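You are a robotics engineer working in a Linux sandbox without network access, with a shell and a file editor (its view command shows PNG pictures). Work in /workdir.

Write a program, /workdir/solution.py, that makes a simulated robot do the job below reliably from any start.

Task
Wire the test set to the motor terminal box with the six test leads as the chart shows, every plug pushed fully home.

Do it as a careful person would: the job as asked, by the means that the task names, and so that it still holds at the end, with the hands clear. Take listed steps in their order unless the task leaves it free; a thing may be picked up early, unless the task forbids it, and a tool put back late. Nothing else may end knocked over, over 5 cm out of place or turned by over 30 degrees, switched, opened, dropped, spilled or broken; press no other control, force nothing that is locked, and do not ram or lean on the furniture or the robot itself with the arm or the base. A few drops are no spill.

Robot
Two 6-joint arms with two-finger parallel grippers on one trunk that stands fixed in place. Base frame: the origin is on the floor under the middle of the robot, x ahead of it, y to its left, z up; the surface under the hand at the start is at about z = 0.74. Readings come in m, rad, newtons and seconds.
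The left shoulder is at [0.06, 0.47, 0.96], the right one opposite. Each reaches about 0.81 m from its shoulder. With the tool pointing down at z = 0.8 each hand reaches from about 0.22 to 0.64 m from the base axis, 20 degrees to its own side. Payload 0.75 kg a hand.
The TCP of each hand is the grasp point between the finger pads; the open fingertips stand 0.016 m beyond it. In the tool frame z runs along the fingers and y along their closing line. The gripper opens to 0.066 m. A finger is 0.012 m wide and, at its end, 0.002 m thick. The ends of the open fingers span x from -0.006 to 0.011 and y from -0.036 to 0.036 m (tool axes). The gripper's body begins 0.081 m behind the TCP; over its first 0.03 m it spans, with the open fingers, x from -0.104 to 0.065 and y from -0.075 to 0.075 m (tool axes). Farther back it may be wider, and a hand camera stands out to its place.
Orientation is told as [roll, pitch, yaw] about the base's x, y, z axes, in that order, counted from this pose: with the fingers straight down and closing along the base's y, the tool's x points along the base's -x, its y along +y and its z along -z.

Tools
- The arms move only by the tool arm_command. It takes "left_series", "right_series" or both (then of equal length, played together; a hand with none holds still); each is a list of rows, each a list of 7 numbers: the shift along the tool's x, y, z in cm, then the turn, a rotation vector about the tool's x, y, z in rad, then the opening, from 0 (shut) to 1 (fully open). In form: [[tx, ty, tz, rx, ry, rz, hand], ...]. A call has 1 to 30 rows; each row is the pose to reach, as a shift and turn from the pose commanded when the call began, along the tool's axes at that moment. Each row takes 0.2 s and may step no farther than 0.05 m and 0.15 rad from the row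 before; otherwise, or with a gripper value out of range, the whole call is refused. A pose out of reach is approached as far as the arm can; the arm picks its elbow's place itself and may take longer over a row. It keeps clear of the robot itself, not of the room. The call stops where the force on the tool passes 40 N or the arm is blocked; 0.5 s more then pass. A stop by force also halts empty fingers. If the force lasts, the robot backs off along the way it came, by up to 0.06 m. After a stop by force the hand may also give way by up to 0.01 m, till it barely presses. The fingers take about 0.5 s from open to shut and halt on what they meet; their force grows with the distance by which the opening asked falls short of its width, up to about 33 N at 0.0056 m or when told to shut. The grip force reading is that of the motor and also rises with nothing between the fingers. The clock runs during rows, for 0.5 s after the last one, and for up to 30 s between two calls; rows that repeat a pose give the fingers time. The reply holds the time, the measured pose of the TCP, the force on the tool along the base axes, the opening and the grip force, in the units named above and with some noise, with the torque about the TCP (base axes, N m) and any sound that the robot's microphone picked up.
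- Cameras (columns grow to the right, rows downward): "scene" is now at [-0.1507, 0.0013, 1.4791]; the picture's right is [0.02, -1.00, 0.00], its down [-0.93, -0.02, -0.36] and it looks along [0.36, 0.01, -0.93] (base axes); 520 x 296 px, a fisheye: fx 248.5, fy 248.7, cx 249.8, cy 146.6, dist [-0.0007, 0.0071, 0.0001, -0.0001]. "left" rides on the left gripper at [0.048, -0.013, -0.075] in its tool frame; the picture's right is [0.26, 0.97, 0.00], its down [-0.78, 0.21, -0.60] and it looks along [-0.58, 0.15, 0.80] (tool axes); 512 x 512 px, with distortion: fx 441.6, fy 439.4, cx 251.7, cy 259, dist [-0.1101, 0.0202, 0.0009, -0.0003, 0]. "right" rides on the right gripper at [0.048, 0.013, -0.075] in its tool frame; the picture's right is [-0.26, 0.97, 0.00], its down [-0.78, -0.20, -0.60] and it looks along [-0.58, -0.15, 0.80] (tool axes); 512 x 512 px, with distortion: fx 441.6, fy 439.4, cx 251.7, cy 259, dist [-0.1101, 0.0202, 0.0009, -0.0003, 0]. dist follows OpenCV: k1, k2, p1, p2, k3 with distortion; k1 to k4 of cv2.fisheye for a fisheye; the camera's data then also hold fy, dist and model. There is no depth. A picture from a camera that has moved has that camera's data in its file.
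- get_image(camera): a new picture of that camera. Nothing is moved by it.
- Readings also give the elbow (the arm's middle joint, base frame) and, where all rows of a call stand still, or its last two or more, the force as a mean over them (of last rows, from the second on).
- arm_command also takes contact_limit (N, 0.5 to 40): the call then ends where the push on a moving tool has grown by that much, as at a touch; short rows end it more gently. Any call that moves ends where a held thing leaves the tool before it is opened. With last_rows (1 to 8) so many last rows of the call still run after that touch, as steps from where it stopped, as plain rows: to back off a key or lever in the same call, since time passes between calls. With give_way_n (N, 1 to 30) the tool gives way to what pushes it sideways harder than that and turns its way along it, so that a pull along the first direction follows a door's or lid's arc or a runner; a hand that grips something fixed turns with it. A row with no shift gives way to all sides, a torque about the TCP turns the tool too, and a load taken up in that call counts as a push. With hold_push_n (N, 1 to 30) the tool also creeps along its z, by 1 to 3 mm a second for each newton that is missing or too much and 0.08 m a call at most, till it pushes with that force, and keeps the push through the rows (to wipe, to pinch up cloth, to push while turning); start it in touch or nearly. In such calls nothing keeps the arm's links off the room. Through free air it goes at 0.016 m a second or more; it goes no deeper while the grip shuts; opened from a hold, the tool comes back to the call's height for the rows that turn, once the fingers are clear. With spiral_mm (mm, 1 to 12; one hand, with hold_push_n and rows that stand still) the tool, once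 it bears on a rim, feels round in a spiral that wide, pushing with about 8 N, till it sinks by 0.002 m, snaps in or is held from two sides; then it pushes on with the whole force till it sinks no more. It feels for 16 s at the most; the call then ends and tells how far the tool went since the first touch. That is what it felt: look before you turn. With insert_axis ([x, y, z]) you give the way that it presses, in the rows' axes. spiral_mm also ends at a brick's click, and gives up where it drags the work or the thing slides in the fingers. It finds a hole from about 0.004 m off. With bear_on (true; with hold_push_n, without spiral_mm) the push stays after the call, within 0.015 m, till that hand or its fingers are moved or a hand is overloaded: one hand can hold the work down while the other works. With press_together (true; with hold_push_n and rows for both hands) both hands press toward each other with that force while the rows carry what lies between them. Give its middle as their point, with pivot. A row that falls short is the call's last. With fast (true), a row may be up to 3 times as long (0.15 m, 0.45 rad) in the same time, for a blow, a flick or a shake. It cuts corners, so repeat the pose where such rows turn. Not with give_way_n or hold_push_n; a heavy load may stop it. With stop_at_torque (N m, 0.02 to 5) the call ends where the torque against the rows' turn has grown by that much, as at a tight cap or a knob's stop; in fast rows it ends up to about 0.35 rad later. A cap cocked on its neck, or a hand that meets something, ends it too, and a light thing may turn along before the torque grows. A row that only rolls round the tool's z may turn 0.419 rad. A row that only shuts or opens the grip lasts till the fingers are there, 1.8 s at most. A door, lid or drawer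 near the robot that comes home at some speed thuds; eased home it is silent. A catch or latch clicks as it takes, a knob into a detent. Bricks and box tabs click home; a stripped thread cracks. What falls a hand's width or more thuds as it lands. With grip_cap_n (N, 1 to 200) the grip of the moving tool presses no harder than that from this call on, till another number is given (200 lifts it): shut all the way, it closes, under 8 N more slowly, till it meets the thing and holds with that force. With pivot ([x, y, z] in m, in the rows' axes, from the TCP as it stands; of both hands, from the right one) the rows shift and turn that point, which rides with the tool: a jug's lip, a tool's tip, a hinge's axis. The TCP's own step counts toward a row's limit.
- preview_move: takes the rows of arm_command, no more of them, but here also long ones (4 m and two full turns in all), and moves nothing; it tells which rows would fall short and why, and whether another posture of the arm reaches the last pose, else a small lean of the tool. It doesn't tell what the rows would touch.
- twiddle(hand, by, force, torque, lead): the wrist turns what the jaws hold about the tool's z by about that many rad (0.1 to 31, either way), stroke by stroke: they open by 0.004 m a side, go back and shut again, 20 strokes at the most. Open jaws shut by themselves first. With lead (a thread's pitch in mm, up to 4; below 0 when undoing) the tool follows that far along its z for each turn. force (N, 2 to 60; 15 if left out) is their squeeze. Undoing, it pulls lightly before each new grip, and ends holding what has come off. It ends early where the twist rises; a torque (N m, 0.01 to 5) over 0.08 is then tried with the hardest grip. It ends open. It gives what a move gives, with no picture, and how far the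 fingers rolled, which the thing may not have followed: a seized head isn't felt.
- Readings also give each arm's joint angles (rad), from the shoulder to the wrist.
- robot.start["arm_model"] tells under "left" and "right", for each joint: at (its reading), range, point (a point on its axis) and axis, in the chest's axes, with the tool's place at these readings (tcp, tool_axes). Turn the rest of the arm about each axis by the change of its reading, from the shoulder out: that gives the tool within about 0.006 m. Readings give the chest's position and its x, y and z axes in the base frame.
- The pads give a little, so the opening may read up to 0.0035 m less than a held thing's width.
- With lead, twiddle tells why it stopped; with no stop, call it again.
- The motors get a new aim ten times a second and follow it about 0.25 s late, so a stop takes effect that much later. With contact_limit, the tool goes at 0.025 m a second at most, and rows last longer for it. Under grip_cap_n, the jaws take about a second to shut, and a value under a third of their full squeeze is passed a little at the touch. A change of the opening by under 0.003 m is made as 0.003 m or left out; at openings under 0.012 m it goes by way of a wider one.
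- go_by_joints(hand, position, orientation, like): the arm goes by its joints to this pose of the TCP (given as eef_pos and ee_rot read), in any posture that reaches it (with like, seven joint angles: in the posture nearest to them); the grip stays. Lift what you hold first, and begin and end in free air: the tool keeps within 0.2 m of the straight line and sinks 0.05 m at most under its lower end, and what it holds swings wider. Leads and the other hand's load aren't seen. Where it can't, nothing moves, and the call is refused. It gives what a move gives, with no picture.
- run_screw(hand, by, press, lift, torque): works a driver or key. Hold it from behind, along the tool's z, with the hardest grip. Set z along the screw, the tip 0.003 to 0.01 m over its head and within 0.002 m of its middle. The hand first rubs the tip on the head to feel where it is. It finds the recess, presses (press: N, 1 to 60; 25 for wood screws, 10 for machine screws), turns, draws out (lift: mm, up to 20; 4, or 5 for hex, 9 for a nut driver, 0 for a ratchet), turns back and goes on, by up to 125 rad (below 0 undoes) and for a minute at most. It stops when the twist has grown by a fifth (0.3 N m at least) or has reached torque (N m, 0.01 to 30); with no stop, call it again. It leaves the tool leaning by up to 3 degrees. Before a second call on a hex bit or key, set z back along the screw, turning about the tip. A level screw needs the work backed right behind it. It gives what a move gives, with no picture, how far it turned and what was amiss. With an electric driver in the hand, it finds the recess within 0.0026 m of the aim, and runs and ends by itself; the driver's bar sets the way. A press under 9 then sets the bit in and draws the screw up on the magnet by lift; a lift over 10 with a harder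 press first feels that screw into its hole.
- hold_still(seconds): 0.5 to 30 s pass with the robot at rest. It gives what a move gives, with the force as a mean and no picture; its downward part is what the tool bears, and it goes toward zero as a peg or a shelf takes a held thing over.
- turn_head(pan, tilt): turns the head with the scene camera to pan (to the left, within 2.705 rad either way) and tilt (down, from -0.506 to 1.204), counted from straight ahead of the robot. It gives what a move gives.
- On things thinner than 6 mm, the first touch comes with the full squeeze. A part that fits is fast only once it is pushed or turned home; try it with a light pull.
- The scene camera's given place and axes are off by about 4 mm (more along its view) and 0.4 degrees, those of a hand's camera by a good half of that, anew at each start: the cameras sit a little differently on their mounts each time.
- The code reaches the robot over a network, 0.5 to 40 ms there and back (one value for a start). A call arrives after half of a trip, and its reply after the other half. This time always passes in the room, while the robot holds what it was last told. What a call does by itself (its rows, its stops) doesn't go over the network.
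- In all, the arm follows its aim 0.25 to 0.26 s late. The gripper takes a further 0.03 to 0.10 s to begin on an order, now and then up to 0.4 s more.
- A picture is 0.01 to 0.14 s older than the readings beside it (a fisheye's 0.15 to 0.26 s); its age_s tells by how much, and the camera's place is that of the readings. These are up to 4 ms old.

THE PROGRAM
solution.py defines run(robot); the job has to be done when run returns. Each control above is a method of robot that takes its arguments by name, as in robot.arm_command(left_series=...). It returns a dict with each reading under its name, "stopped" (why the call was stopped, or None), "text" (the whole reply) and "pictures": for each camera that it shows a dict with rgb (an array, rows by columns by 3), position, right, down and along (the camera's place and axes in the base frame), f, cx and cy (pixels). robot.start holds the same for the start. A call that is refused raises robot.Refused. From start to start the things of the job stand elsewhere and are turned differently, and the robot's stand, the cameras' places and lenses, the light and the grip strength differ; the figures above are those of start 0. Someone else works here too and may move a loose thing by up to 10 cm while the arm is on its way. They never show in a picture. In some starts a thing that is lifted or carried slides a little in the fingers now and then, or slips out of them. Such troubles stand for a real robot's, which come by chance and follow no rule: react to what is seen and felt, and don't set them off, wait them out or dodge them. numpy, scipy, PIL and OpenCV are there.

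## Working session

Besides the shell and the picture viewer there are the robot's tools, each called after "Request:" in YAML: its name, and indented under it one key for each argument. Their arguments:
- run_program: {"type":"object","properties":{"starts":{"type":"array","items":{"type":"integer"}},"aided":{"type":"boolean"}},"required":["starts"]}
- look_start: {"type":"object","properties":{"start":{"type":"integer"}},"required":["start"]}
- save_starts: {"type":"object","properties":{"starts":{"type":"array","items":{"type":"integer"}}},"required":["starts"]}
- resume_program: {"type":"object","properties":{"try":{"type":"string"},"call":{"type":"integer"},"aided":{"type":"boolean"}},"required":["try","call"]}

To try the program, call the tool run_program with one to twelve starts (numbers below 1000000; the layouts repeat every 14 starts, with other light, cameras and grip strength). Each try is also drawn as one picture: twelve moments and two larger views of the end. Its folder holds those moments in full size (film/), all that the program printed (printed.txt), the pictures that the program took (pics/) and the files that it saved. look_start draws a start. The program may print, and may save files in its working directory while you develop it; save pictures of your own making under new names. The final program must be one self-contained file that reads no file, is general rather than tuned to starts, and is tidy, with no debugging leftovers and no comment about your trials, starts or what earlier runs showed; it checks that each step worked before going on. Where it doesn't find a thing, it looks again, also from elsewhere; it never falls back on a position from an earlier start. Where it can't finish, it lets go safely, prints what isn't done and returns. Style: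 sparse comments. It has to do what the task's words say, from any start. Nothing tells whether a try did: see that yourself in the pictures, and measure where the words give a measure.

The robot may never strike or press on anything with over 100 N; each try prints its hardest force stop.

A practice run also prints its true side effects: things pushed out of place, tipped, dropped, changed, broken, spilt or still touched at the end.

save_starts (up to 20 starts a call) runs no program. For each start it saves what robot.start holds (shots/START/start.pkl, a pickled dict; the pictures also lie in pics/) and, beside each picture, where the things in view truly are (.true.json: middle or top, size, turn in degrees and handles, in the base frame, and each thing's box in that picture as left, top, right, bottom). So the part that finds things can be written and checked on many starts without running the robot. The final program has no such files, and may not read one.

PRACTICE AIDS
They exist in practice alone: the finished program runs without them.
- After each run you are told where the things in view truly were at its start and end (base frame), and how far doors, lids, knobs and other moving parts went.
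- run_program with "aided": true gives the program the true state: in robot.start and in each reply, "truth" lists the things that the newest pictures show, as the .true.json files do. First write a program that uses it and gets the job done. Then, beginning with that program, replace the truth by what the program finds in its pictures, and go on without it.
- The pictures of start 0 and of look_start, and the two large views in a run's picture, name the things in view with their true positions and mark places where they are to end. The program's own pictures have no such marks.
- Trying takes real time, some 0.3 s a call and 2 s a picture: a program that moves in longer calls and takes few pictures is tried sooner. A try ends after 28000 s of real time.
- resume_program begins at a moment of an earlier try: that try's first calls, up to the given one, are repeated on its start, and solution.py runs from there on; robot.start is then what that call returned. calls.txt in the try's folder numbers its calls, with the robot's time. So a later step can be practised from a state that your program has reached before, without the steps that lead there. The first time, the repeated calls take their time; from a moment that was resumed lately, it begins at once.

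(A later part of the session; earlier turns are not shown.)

View /workdir/dev/v.png

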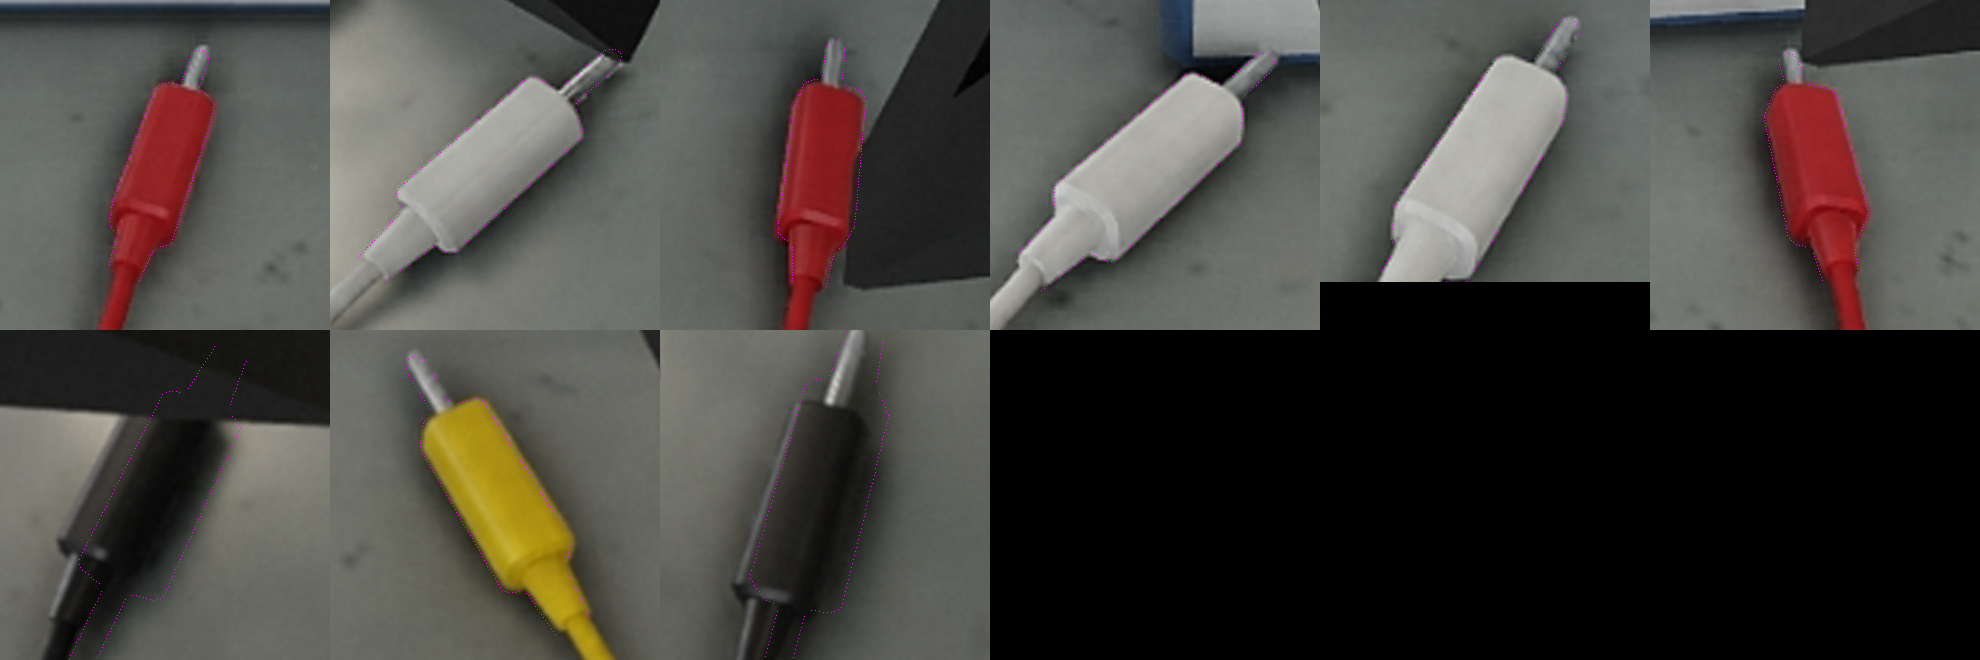

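```bash
cd /workdir; ls -la . src dev runs; wc -l src/*.py dev/*.py; cat src/a_head.py
```

```text
.:
total 40
drwxr-xr-x  8 agent agent 4096 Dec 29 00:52 .
drwxr-xr-x 22 root  root  4096 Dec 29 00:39 ..
drwxr-xr-x  2 agent agent 4096 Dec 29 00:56 dev
drwxr-xr-x  2 agent agent 4096 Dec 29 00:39 pics
drwxr-xr-x  7 agent agent 4096 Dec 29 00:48 runs
drwxr-xr-x 16 agent agent 4096 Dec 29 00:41 shots
-rw-r--r--  1 agent agent 4281 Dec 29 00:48 solution.py
drwxr-xr-x  2 agent agent 4096 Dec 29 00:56 src
drwxr-xr-x  3 agent agent 4096 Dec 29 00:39 start0

dev:
total 16152
drwxr-xr-x 2 agent agent    4096 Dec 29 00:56 .
drwxr-xr-x 8 agent agent    4096 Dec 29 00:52 ..
-rw-r--r-- 1 agent agent    1929 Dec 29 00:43 base.py
-rw-r--r-- 1 agent agent    1369 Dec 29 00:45 cam.py
-rw-r--r-- 1 agent agent    1792 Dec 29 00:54 dbg.py
-rw-r--r-- 1 agent agent    1798 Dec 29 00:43 e1.py
-rw-r--r-- 1 agent agent    1008 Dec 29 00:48 e2.py
-rw-r--r-- 1 agent agent     584 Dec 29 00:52 fing.py
-rw-r--r-- 1 agent agent    1162 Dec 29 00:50 id1.py
-rw-r--r-- 1 agent agent     697 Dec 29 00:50 id2.py
-rw-r--r-- 1 agent agent     778 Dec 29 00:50 id3.py
-rw-r--r-- 1 agent agent    1344 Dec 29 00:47 kin.py
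-rw-r--r-- 1 agent agent    1324 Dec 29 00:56 lib.py
-rw-r--r-- 1 agent agent 3036167 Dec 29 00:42 m_hand0.png
-rw-r--r-- 1 agent agent 1652688 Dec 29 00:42 m_hand12.png
-rw-r--r-- 1 agent agent 3224603 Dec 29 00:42 m_hand4.png
-rw-r--r-- 1 agent agent 3051314 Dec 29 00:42 m_hand8.png
-rw-r--r-- 1 agent agent 3694266 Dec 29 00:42 m_scene.png
-rw-r--r-- 1 agent agent     828 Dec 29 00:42 mont.py
-rw-r--r-- 1 agent agent     734 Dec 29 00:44 mt.py
-rw-r--r-- 1 agent agent    2697 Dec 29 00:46 pan0.py
-rw-r--r-- 1 agent agent    2972 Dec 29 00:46 pan1.py
-rw-r--r-- 1 agent agent    2623 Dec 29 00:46 pp.pkl
-rw-r--r-- 1 agent agent     962 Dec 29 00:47 t1.py
-rw-r--r-- 1 agent agent    1130 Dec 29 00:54 t2.py
-rw-r--r-- 1 agent agent     889 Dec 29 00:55 t3.py
-rw-r--r-- 1 agent agent    1047 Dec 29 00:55 t4.py
-rw-r--r-- 1 agent agent     760 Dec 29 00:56 t5.py
-rw-r--r-- 1 agent agent  888323 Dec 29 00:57 v.png
-rw-r--r-- 1 agent agent  885823 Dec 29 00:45 v2.png

runs:
total 28
drwxr-xr-x 7 agent agent 4096 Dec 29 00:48 .
drwxr-xr-x 8 agent agent 4096 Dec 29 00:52 ..
drwxr-xr-x 3 agent agent 4096 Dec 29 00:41 002_start1
drwxr-xr-x 4 agent agent 4096 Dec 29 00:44 003_start0
drwxr-xr-x 4 agent agent 4096 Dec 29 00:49 004_start0
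drwxr-xr-x 4 agent agent 4096 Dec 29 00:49 004_start1
drwxr-xr-x 4 agent agent 4096 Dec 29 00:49 004_start2

src:
total 52
drwxr-xr-x 2 agent agent 4096 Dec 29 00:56 .
drwxr-xr-x 8 agent agent 4096 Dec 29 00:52 ..
-rw-r--r-- 1 agent agent 4856 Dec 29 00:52 a_head.py
-rw-r--r-- 1 agent agent 4949 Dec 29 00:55 b_fit.py
-rw-r--r-- 1 agent agent 8521 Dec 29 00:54 c_panel.py
-rw-r--r-- 1 agent agent 7500 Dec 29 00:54 d_arm.py
-rw-r--r-- 1 agent agent 8057 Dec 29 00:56 e_plug.py
  159 src/a_head.py
   94 src/b_fit.py
  153 src/c_panel.py
  158 src/d_arm.py
  145 src/e_plug.py
   36 dev/base.py
   25 dev/cam.py
   30 dev/dbg.py
   24 dev/e1.py
   21 dev/e2.py
   12 dev/fing.py
   22 dev/id1.py
   17 dev/id2.py
   14 dev/id3.py
   26 dev/kin.py
   25 dev/lib.py
   12 dev/mont.py
   14 dev/mt.py
   46 dev/pan0.py
   51 dev/pan1.py
   14 dev/t1.py
   17 dev/t2.py
   18 dev/t3.py
   15 dev/t4.py
   13 dev/t5.py
 1161 total
"""Wire the test set to the motor terminal box as the hook-up chart shows."""
import itertools

import cv2
import numpy as np
from scipy import ndimage as ndi
from scipy.optimize import least_squares, linear_sum_assignment
from scipy.spatial.transform import Rotation

TABLE = 0.74
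SIDE = {"left": 1, "right": -1}
JAW = 0.066

# Panel frame: origin mid socket row, x into the box, y to the left, z up.
SOCKET_STEP, SOCKET_HEIGHT, RING = 0.038, 0.055, 0.010
FACE_HALF, FACE_TOP, FACE_BOTTOM = 0.119, 0.064, 0.049
BOX_HALF, BOX_HEIGHT, BOX_DEPTH = 0.125, 0.125, 0.125

# Plug frame: origin mid body, x towards the pin, z up.
BODY_HALF, BODY_RADIUS, PIN_END, PIN_RADIUS, BOOT_END = 0.0165, 0.0065, 0.0325, 0.002, -0.0295

rad = np.radians


class Setback(Exception):
    """A step did not work out; the job may try it another way."""


# ---------------------------------------------------------------- geometry

def pose(position=(0, 0, 0), rotation=None):
    T = np.eye(4)
    T[:3, 3] = position
    if rotation is not None:
        T[:3, :3] = rotation
    return T


def inv(T):
    return pose(-T[:3, :3].T @ T[:3, 3], T[:3, :3].T)


def apply(T, points):
    return np.asarray(points, float) @ T[:3, :3].T + T[:3, 3]


def turn(vector):
    return cv2.Rodrigues(np.array(vector, float))[0]


def turn_of(R):
    return Rotation.from_matrix(R[:3, :3]).as_rotvec()


def nudge(x):
    return pose(x[:3], turn(x[3:6]))


def gap(A, B):
    """Shift and turn from pose A to pose B, in the outer axes."""
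    return np.r_[B[:3, 3] - A[:3, 3], turn_of(B[:3, :3] @ A[:3, :3].T)]


def blend(A, B, share):
    d = gap(A, B) * share
    return pose(A[:3, 3] + d[:3], turn(d[3:]) @ A[:3, :3])


def shifted(T, shift):
    return pose(T[:3, 3] + shift, T[:3, :3])


def flat(x, y, z, yaw):
    return pose((x, y, z), turn((0, 0, yaw)))


def yaw_of(T):
    return np.arctan2(T[1, 0], T[0, 0])


def wrap(angle):
    return (angle + np.pi) % (2 * np.pi) - np.pi


DOWN = np.diag([-1.0, 1.0, -1.0])


def tool_axes(lean, yaw=0.0):
    """Fingers down, then leaning so that they point ahead, then yawed."""
    return turn((0, 0, yaw)) @ turn((0, -lean, 0)) @ DOWN


# ---------------------------------------------------------------- pictures

class View:
    """A picture with its lens and the camera's pose."""

    def __init__(self, data):
        self.rgb = np.asarray(data["rgb"])[..., :3].astype(np.float32)
        axes = np.array([data["right"], data["down"], data["along"]], float).T
        self.told = pose(data["position"], Rotation.from_matrix(axes).as_matrix())
        self.pose = self.told
        self.K = np.array([[data["f"], 0, data["cx"]], [0, data.get("fy", data["f"]), data["cy"]], [0, 0, 1.0]])
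        self.dist = np.array(data.get("dist", np.zeros(5)), float)
        self.fisheye = data.get("model") == "fisheye"
        self.free = np.ones(self.rgb.shape[:2], np.float32)

    def lens(self, X):
        depth = np.maximum(X[..., 2], 1e-3)
        x, y, k = X[..., 0] / depth, X[..., 1] / depth, self.dist
        r2 = x * x + y * y
        if self.fisheye:
            r = np.sqrt(r2) + 1e-9
            t = np.arctan(r)
            g = t * np.polyval([k[3], k[2], k[1], k[0], 1], t * t) / r
            u, v = x * g, y * g
        else:
            g = np.polyval([k[4], k[1], k[0], 1], np.minimum(r2, 2))
            u = x * g + 2 * k[2] * x * y + k[3] * np.minimum(r2 + 2 * x * x, 6)
            v = y * g + 2 * k[3] * x * y + k[2] * np.minimum(r2 + 2 * y * y, 6)
        return np.stack([u * self.K[0, 0] + self.K[0, 2], v * self.K[1, 1] + self.K[1, 2]], -1)

    def pixels(self, points):
        return self.lens(apply(inv(self.pose), points))

    def rays(self, uv):
        n = cv2.undistortPointsIter(np.asarray(uv, float).reshape(-1, 1, 2), self.K, self.dist, None, None, (3, 20, 1e-6))
        return np.c_[n.reshape(-1, 2), np.ones(len(n))]


def sample(image, uv):
    uv = np.clip(uv, -1e4, 1e4).astype(np.float32)
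    if uv.ndim == 2:
        return sample(image, uv[None])[0]
    return cv2.remap(image, uv[..., 0], uv[..., 1], cv2.INTER_LINEAR)


def blur(image, sigma):
    return cv2.GaussianBlur(image, (0, 0), sigma)


def correlate(image, template, mask=None):
    score = cv2.matchTemplate(image, template, cv2.TM_CCOEFF_NORMED, mask=mask)
    score[~np.isfinite(score) | (np.abs(score) > 1.01)] = 0
    return score


def peak_offset(before, at, after):
    return np.clip(0.5 * (before - after) / np.minimum(before - 2 * at + after, -1e-9), -1, 1)


def peak(score):
    """Column, row and height of the highest value, to a fraction of a cell."""
    r, c = np.unravel_index(score.argmax(), score.shape)
    dc = peak_offset(*score[r, c - 1:c + 2]) if 0 < c < score.shape[1] - 1 else 0
    dr = peak_offset(*score[r - 1:r + 2, c]) if 0 < r < score.shape[0] - 1 else 0
    return c + dc, r + dr, score[r, c]
```

```bash
cd /workdir; cat src/b_fit.py src/c_panel.py
```

```text
# ---------------------------------------------------------------- fitting models to pictures

def solve_pose(view, T, points, found, normals, prior, spread, about, noise=1.0):
    """Robustly move T (thing in the camera frame) till its points lie on the lines found.

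    spread tells how far T may stray from the prior, along and around the axes of the frame `about`.
    """
    def residuals(M):
        stray = gap(np.eye(4), inv(about) @ M @ inv(prior) @ about)
        return ((view.lens(apply(M, points)) - found) * normals).sum(1) / noise, stray / spread

    moves = [about @ nudge(step) @ inv(about) for step in np.eye(6) * 1e-5]
    for width in (8, 4, 2, 1, 1, 1):
        miss, stray = residuals(T)
        r = np.r_[miss, stray]
        J = np.array([np.concatenate(residuals(M @ T)) - r for M in moves]).T / 1e-5
        weight = np.r_[1 / (1 + (miss / width) ** 2), np.ones(6)]
        T = about @ nudge(-np.linalg.solve(J.T * weight @ J, J.T * weight @ r)) @ inv(about) @ T
    return T, np.abs(residuals(T)[0]) * noise


def outline(view, T, corners, spacing=3.0):
    """Points along the silhouette of a convex solid, with their outward normals in the picture."""
    uv = view.lens(apply(T, corners))
    ring = cv2.convexHull(uv.astype(np.float32), returnPoints=False).ravel()
    ring = np.r_[ring, ring[0]]
    steps = np.diff(uv[ring], axis=0)
    run = np.r_[0, np.cumsum(np.linalg.norm(steps, axis=1) + 1e-9)]
    at = np.arange(spacing / 2, run[-1], spacing)
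    points = np.stack([np.interp(at, run, corners[ring, k]) for k in range(3)], 1)
    side = steps[np.searchsorted(run, at) - 1]
    normals = np.c_[side[:, 1], -side[:, 0]] / np.linalg.norm(side, axis=1, keepdims=True)
    normals *= np.sign(((view.lens(apply(T, points)) - uv.mean(0)) * normals).sum(1, keepdims=True))
    return points, normals


def find_edges(view, image, uv, normals, reach, polarity=0):
    """The strongest edge within reach along each normal: its place and strength (0 where hidden).

    polarity 1 asks for an edge that gets darker outward, -1 for brighter, 0 for any change of colour.
    """
    step = max(0.5, reach / 16)
    offsets = np.arange(-reach - 2 * step, reach + 2.1 * step, step)
    line = uv[:, None] + normals[:, None] * offsets[None, :, None]
    along = normals[:, None, ::-1] * [1, -1]
    profile = sum(sample(image, line + k * along) for k in (-1, 0, 1)) / 3
    slope = ndi.gaussian_filter1d(profile, max(1.0, 0.8 / step), axis=1, order=1) / step
    slope = np.maximum(-polarity * slope, 0) if polarity else np.sqrt((slope ** 2).mean(2))
    seen = sample(view.free, line) > 0.99
    rated = slope * np.exp(-0.5 * (offsets / reach) ** 2) * seen
    crest = (slope[:, 1:-1] >= slope[:, :-2]) & (slope[:, 1:-1] >= slope[:, 2:])
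    k = (rated[:, 1:-1] * crest).argmax(1) + 1
    i = np.arange(len(k))
    shift = offsets[k] + step * peak_offset(slope[i, k - 1], slope[i, k], slope[i, k + 1])
    usable = crest[i, k - 1] & seen[i, k - 1] & seen[i, k + 1] & seen[:, len(offsets) // 2]
    return uv + normals * shift[:, None], slope[i, k] * usable


def finger_corners(side, opening, back=-0.045):
    """The wedge of one finger in the tool frame."""
    points = []
    for z in np.linspace(0.0165, back, 5):
        up = 0.0165 - z
        for x in (0.0069 + 0.195 * up, -0.0036 - 0.39 * up):
            points += [(x, side * (opening / 2 + out), z) for out in (0.115 * up, 0.0012 + 0.46 * up)]
    return np.array(points)


def hide_fingers(view, mount, opening, margin=3):
    mask = np.zeros(view.free.shape, np.uint8)
    for side in (1, -1):
        base = [(x, side * (opening / 2 + out), z) for x, out, z in ((0.0145, 0.006, -0.03), (0.0145, 0.045, -0.03), (-0.01, 0.045, -0.03), (0.02, 0.008, -0.05), (-0.02, 0.04, -0.05))]
        for corners in (finger_corners(side, opening), np.array(base)):
            uv = view.lens(apply(inv(mount), corners))
            cv2.fillConvexPoly(mask, cv2.convexHull(uv.round().astype(np.int32)), 1)
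    view.free = 1 - cv2.dilate(mask, np.ones((2 * margin + 1,) * 2, np.uint8)).astype(np.float32)


def fit_mount(views, mount, opening):
    """Where the camera really sits on its hand, from the fingertips in these pictures."""
    view, prior = views[0], inv(mount)
    bare = View.__new__(View)
    bare.free = np.ones_like(view.free)
    image = np.mean([np.log(v.rgb.mean(2) + 20) for v in views], 0) * 100
    T = prior
    for reach in (22, 10, 4, 2):
        parts = [outline(view, T, finger_corners(side, opening), 2.0) for side in (1, -1)]
        points, normals = (np.vstack(x) for x in zip(*parts))
        found, strength = find_edges(bare, image, view.lens(apply(T, points)), normals, reach, -1)
        keep = (points[:, 2] > -0.004) & (strength > 2)
        T, miss = solve_pose(view, T, points[keep], found[keep], normals[keep], prior, np.r_[[0.003] * 3, [2e-4] * 3], np.eye(4))
    return inv(T), np.mean(miss < 1.5) if keep.sum() > 60 else 0


# ---------------------------------------------------------------- the two socket panels

def on_face(right, down):
    right, down = np.broadcast_arrays(right, down)
    return np.stack([np.zeros(right.shape), -right, -down], -1)


def face_grid(cell, pad=0.0):
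    right = np.arange(-BOX_HALF - pad, BOX_HALF + pad + cell / 2, cell)
    down = np.arange(SOCKET_HEIGHT - BOX_HEIGHT - pad, SOCKET_HEIGHT + pad + cell / 2, cell)
    return on_face(right[None, :], down[:, None])


SOCKETS = on_face((np.arange(6) - 2.5) * SOCKET_STEP, 0.0)


def spot_boxes(scene):
    """Rough poses of the two panels from the head camera, the left one first."""
    cell = 0.004
    grid = face_grid(cell, cell)
    right, down = -grid[..., 1], -grid[..., 2]
    model = np.where((np.abs(right) < FACE_HALF) & (down > -FACE_TOP) & (down < FACE_BOTTOM), 1.0, 0.4)
    for socket in SOCKETS:
        model[np.linalg.norm(grid - socket, axis=-1) < RING] = 0.25
        model[(np.abs(right + socket[1]) < 0.012) & (np.abs(down + 0.025) < 0.009)] = 0.55
    model = blur(model.astype(np.float32), 0.8)
    grey, along, hits = scene.rgb.min(2), np.arange(-0.65, 0.65, cell), []
    strip = on_face(along[None, :], down[:, :1])
    for yaw in rad(np.arange(-24, 24.1, 1.5)):
        for x in np.arange(0.38, 0.72, 0.004):
            T = flat(x, 0, TABLE + SOCKET_HEIGHT, yaw)
            score = correlate(sample(grey, scene.pixels(apply(T, strip))), model)[0]
            for k in np.flatnonzero((score == ndi.maximum_filter1d(score, 21)) & (score > 0.4)):
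                hits.append((score[k], T @ pose((0, right[0, 0] - along[k], 0))))
    chosen = []
    for score, T in sorted(hits, key=lambda hit: -hit[0]):
        if all(np.linalg.norm(T[:2, 3] - other[:2, 3]) > 0.22 for other in chosen):
            dbg("box", score, T[:3, 3], np.degrees(yaw_of(T)))
            chosen.append(T)
        if len(chosen) == 2:
            return sorted(chosen, key=lambda T: -T[1, 3])
    return None


class Panel:
    """One box's face. Once learnt from a picture, it tells where a hand camera really is."""

    CELL = 0.0005

    def __init__(self, T):
        self.pose = T
        self.print = None

    def find_row(self, view, T):
        grid = face_grid(0.001, 0.07)
        grey = sample(view.rgb.min(2), view.lens(apply(T, grid)))
        r = np.hypot(*np.mgrid[-15:16, -15:16])
        rings = (np.where(r < 2.5, 0, np.where(r < 10, 0.35, 1)), np.where(r < 2.5, 0, np.where(np.abs(r - 10) < 0.6, 0.5, 1)))
        score = np.max([correlate(grey, blur(ring.astype(np.float32), 1), (r < 14).astype(np.float32)) for ring in rings], 0)
        score = np.pad(score.clip(0, 1), 15) ** 2
        wide, best = cv2.dilate(score, np.ones((5, 5))), (0, None)
        for step, slant in itertools.product(np.arange(33, 44, 0.8), rad(np.arange(-10, 10.1, 1))):
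            row = np.outer((np.arange(6) - 2.5) * step, (np.sin(slant), np.cos(slant))).round().astype(int)
            total = sum(np.roll(wide, -d, (0, 1)) for d in row)
            if total.max() > best[0]:
                best = total.max(), row + np.unravel_index(total.argmax(), total.shape)
        if best[0] < 2.2 or (best[1] < 5).any() or (best[1] > np.array(score.shape) - 6).any():
            return None
        cells = [(r - 4, c - 4) + np.array(peak(score[r - 4:r + 5, c - 4:c + 5])[1::-1]).round().astype(int) for r, c in best[1]]
        return view.lens(apply(T, [grid[r, c] for r, c in cells]))

    def learn(self, view):
        """Fit the rings and the face's rim in a picture of the whole face, and keep its print."""
        prior = inv(view.pose) @ self.pose
        row = self.find_row(view, prior)
        if row is None:
            return False
        spread = np.r_[[0.03] * 3, [0.05] * 3]
        T, _ = solve_pose(view, prior, np.vstack([SOCKETS] * 2), np.vstack([row] * 2), np.repeat(np.eye(2), 6, 0), prior, spread, prior)
        angle = np.linspace(0, 2 * np.pi, 20, endpoint=False)
        spokes = on_face(np.cos(angle), np.sin(angle))
        across, upright = np.linspace(-0.11, 0.11, 40), np.linspace(-0.055, 0.04, 20)
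        parts = [(socket + RING * spokes, -spokes) for socket in SOCKETS]
        parts += [(on_face(across, -FACE_TOP), (0, 0, 1)), (on_face(across, FACE_BOTTOM), (0, 0, -1)),
                  (on_face(-FACE_HALF, upright), (0, 1, 0)), (on_face(FACE_HALF, upright), (0, -1, 0))]
        points = np.vstack([p for p, _ in parts])
        outward = np.vstack([np.broadcast_to(n, p.shape) for p, n in parts])
        part = np.concatenate([[k] * len(p) for k, (p, _) in enumerate(parts)])
        grey = view.rgb.min(2)
        for reach in (4, 2.5, 1.5):
            uv = view.lens(apply(T, points))
            tangent = view.lens(apply(T, points + 1e-4 * np.cross(outward, (1, 0, 0)))) - uv
            normals = tangent[:, ::-1] * [1, -1] / np.linalg.norm(tangent, axis=1, keepdims=True)
            normals *= np.sign(((view.lens(apply(T, points + 1e-4 * outward)) - uv) * normals).sum(1, keepdims=True))
            found, strength = find_edges(view, grey, uv, normals, reach, 1)
            filled = sample(grey, view.lens(apply(T, points + 0.004 * outward))) < 0.8 * sample(grey, uv - 3 * normals)
            keep = (strength > 4) & (filled | (part >= 6))
            T, miss = solve_pose(view, T, points[keep], found[keep], normals[keep], prior, spread, prior, 0.4)
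        hit = np.bincount(part[keep][miss < 0.8], minlength=10) / np.bincount(part)
        grid = view.lens(apply(T, face_grid(self.CELL)))
        shown = sample(view.free, grid[12:-12, 12:-12]).mean()
        dbg("learn", hit, np.median(miss), shown)
        if (hit[:6] > 0.5).sum() < 5 or hit[6:8].min() < 0.4 or hit[8:].min() < 0.3 or shown < 0.985:
            return False
        self.colours = sample(view.rgb, grid)
        self.print = blur(sample(view.rgb.mean(2), grid), 0.8)
        self.seen_as = T
        corner = cv2.cornerMinEigenVal(self.print, 21)
        self.marks = [(r, c) for r in range(28, self.print.shape[0] - 28, 14) for c in range(28, self.print.shape[1] - 28, 14)
                      if corner[r, c] > 0.08 * corner.max()]
        return True

    def track(self, view):
        """The panel's pose in the camera frame, or None if too little of it shows."""
        prior = T = inv(view.pose) @ self.pose
        if inv(T)[0, 3] > -0.03:
            return None
        grey, pad = view.rgb.mean(2), 32
        grid = face_grid(self.CELL, pad * self.CELL)
        uv = view.lens(apply(T, grid[pad + 16:-pad - 16:3, pad + 16:-pad - 16:3]))
        shown = (sample(view.free, uv) > 0.99).astype(np.float32)
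        if shown.mean() < 0.12:
            return None
        detail = lambda image: image - blur(image, 6)
        whole = np.pad(detail(blur(self.print, 2)[1::3, 1::3]), 12)
        level = blur(sample(grey, uv) * shown, 6) / (blur(shown, 6) + 1e-6)
        c, r, _ = peak(correlate(whole, blur((sample(grey, uv) - level) * shown, 0.7)))
        T = T @ pose(-on_face((c - 17) * 3 * self.CELL, (r - 17) * 3 * self.CELL))
        for reach, least in ((14, 0.7), (4, 0.8)):
            uv = view.lens(apply(T, grid))
            image = blur(sample(grey, uv), 1.0)
            shown = cv2.erode((sample(view.free, uv) > 0.99).astype(np.uint8), np.ones((25, 25), np.uint8))
            points, found = [], []
            for r, c in self.marks:
                if not shown[r + pad, c + pad]:
                    continue
                window = image[r + pad - 14 - reach:r + pad + 15 + reach, c + pad - 14 - reach:c + pad + 15 + reach]
                dc, dr, score = peak(correlate(window, self.print[r - 14:r + 15, c - 14:c + 15]))
                if score > least and 0 < dc < 2 * reach and 0 < dr < 2 * reach:
                    points.append(grid[r + pad, c + pad])
                    found.append(points[-1] + on_face((dc - reach) * self.CELL, (dr - reach) * self.CELL))
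            if len(points) < 10:
                return None
            points, found = np.array(points), view.lens(apply(T, found))
            T, miss = solve_pose(view, T, np.vstack([points] * 2), np.vstack([found] * 2), np.repeat(np.eye(2), len(points), 0),
                                 prior, np.r_[[0.005] * 3, [0.02] * 3], np.eye(4), 0.6)
        good = np.hypot(*miss.reshape(2, -1)) < 1.2
        dbg("track", len(points), good.sum(), np.median(miss), gap(prior, T) * 1e3)
        if good.sum() < 10 or good.mean() < 0.5 or np.ptp(points[good], axis=0)[1:].min() < 0.02:
            return None
        return T
```

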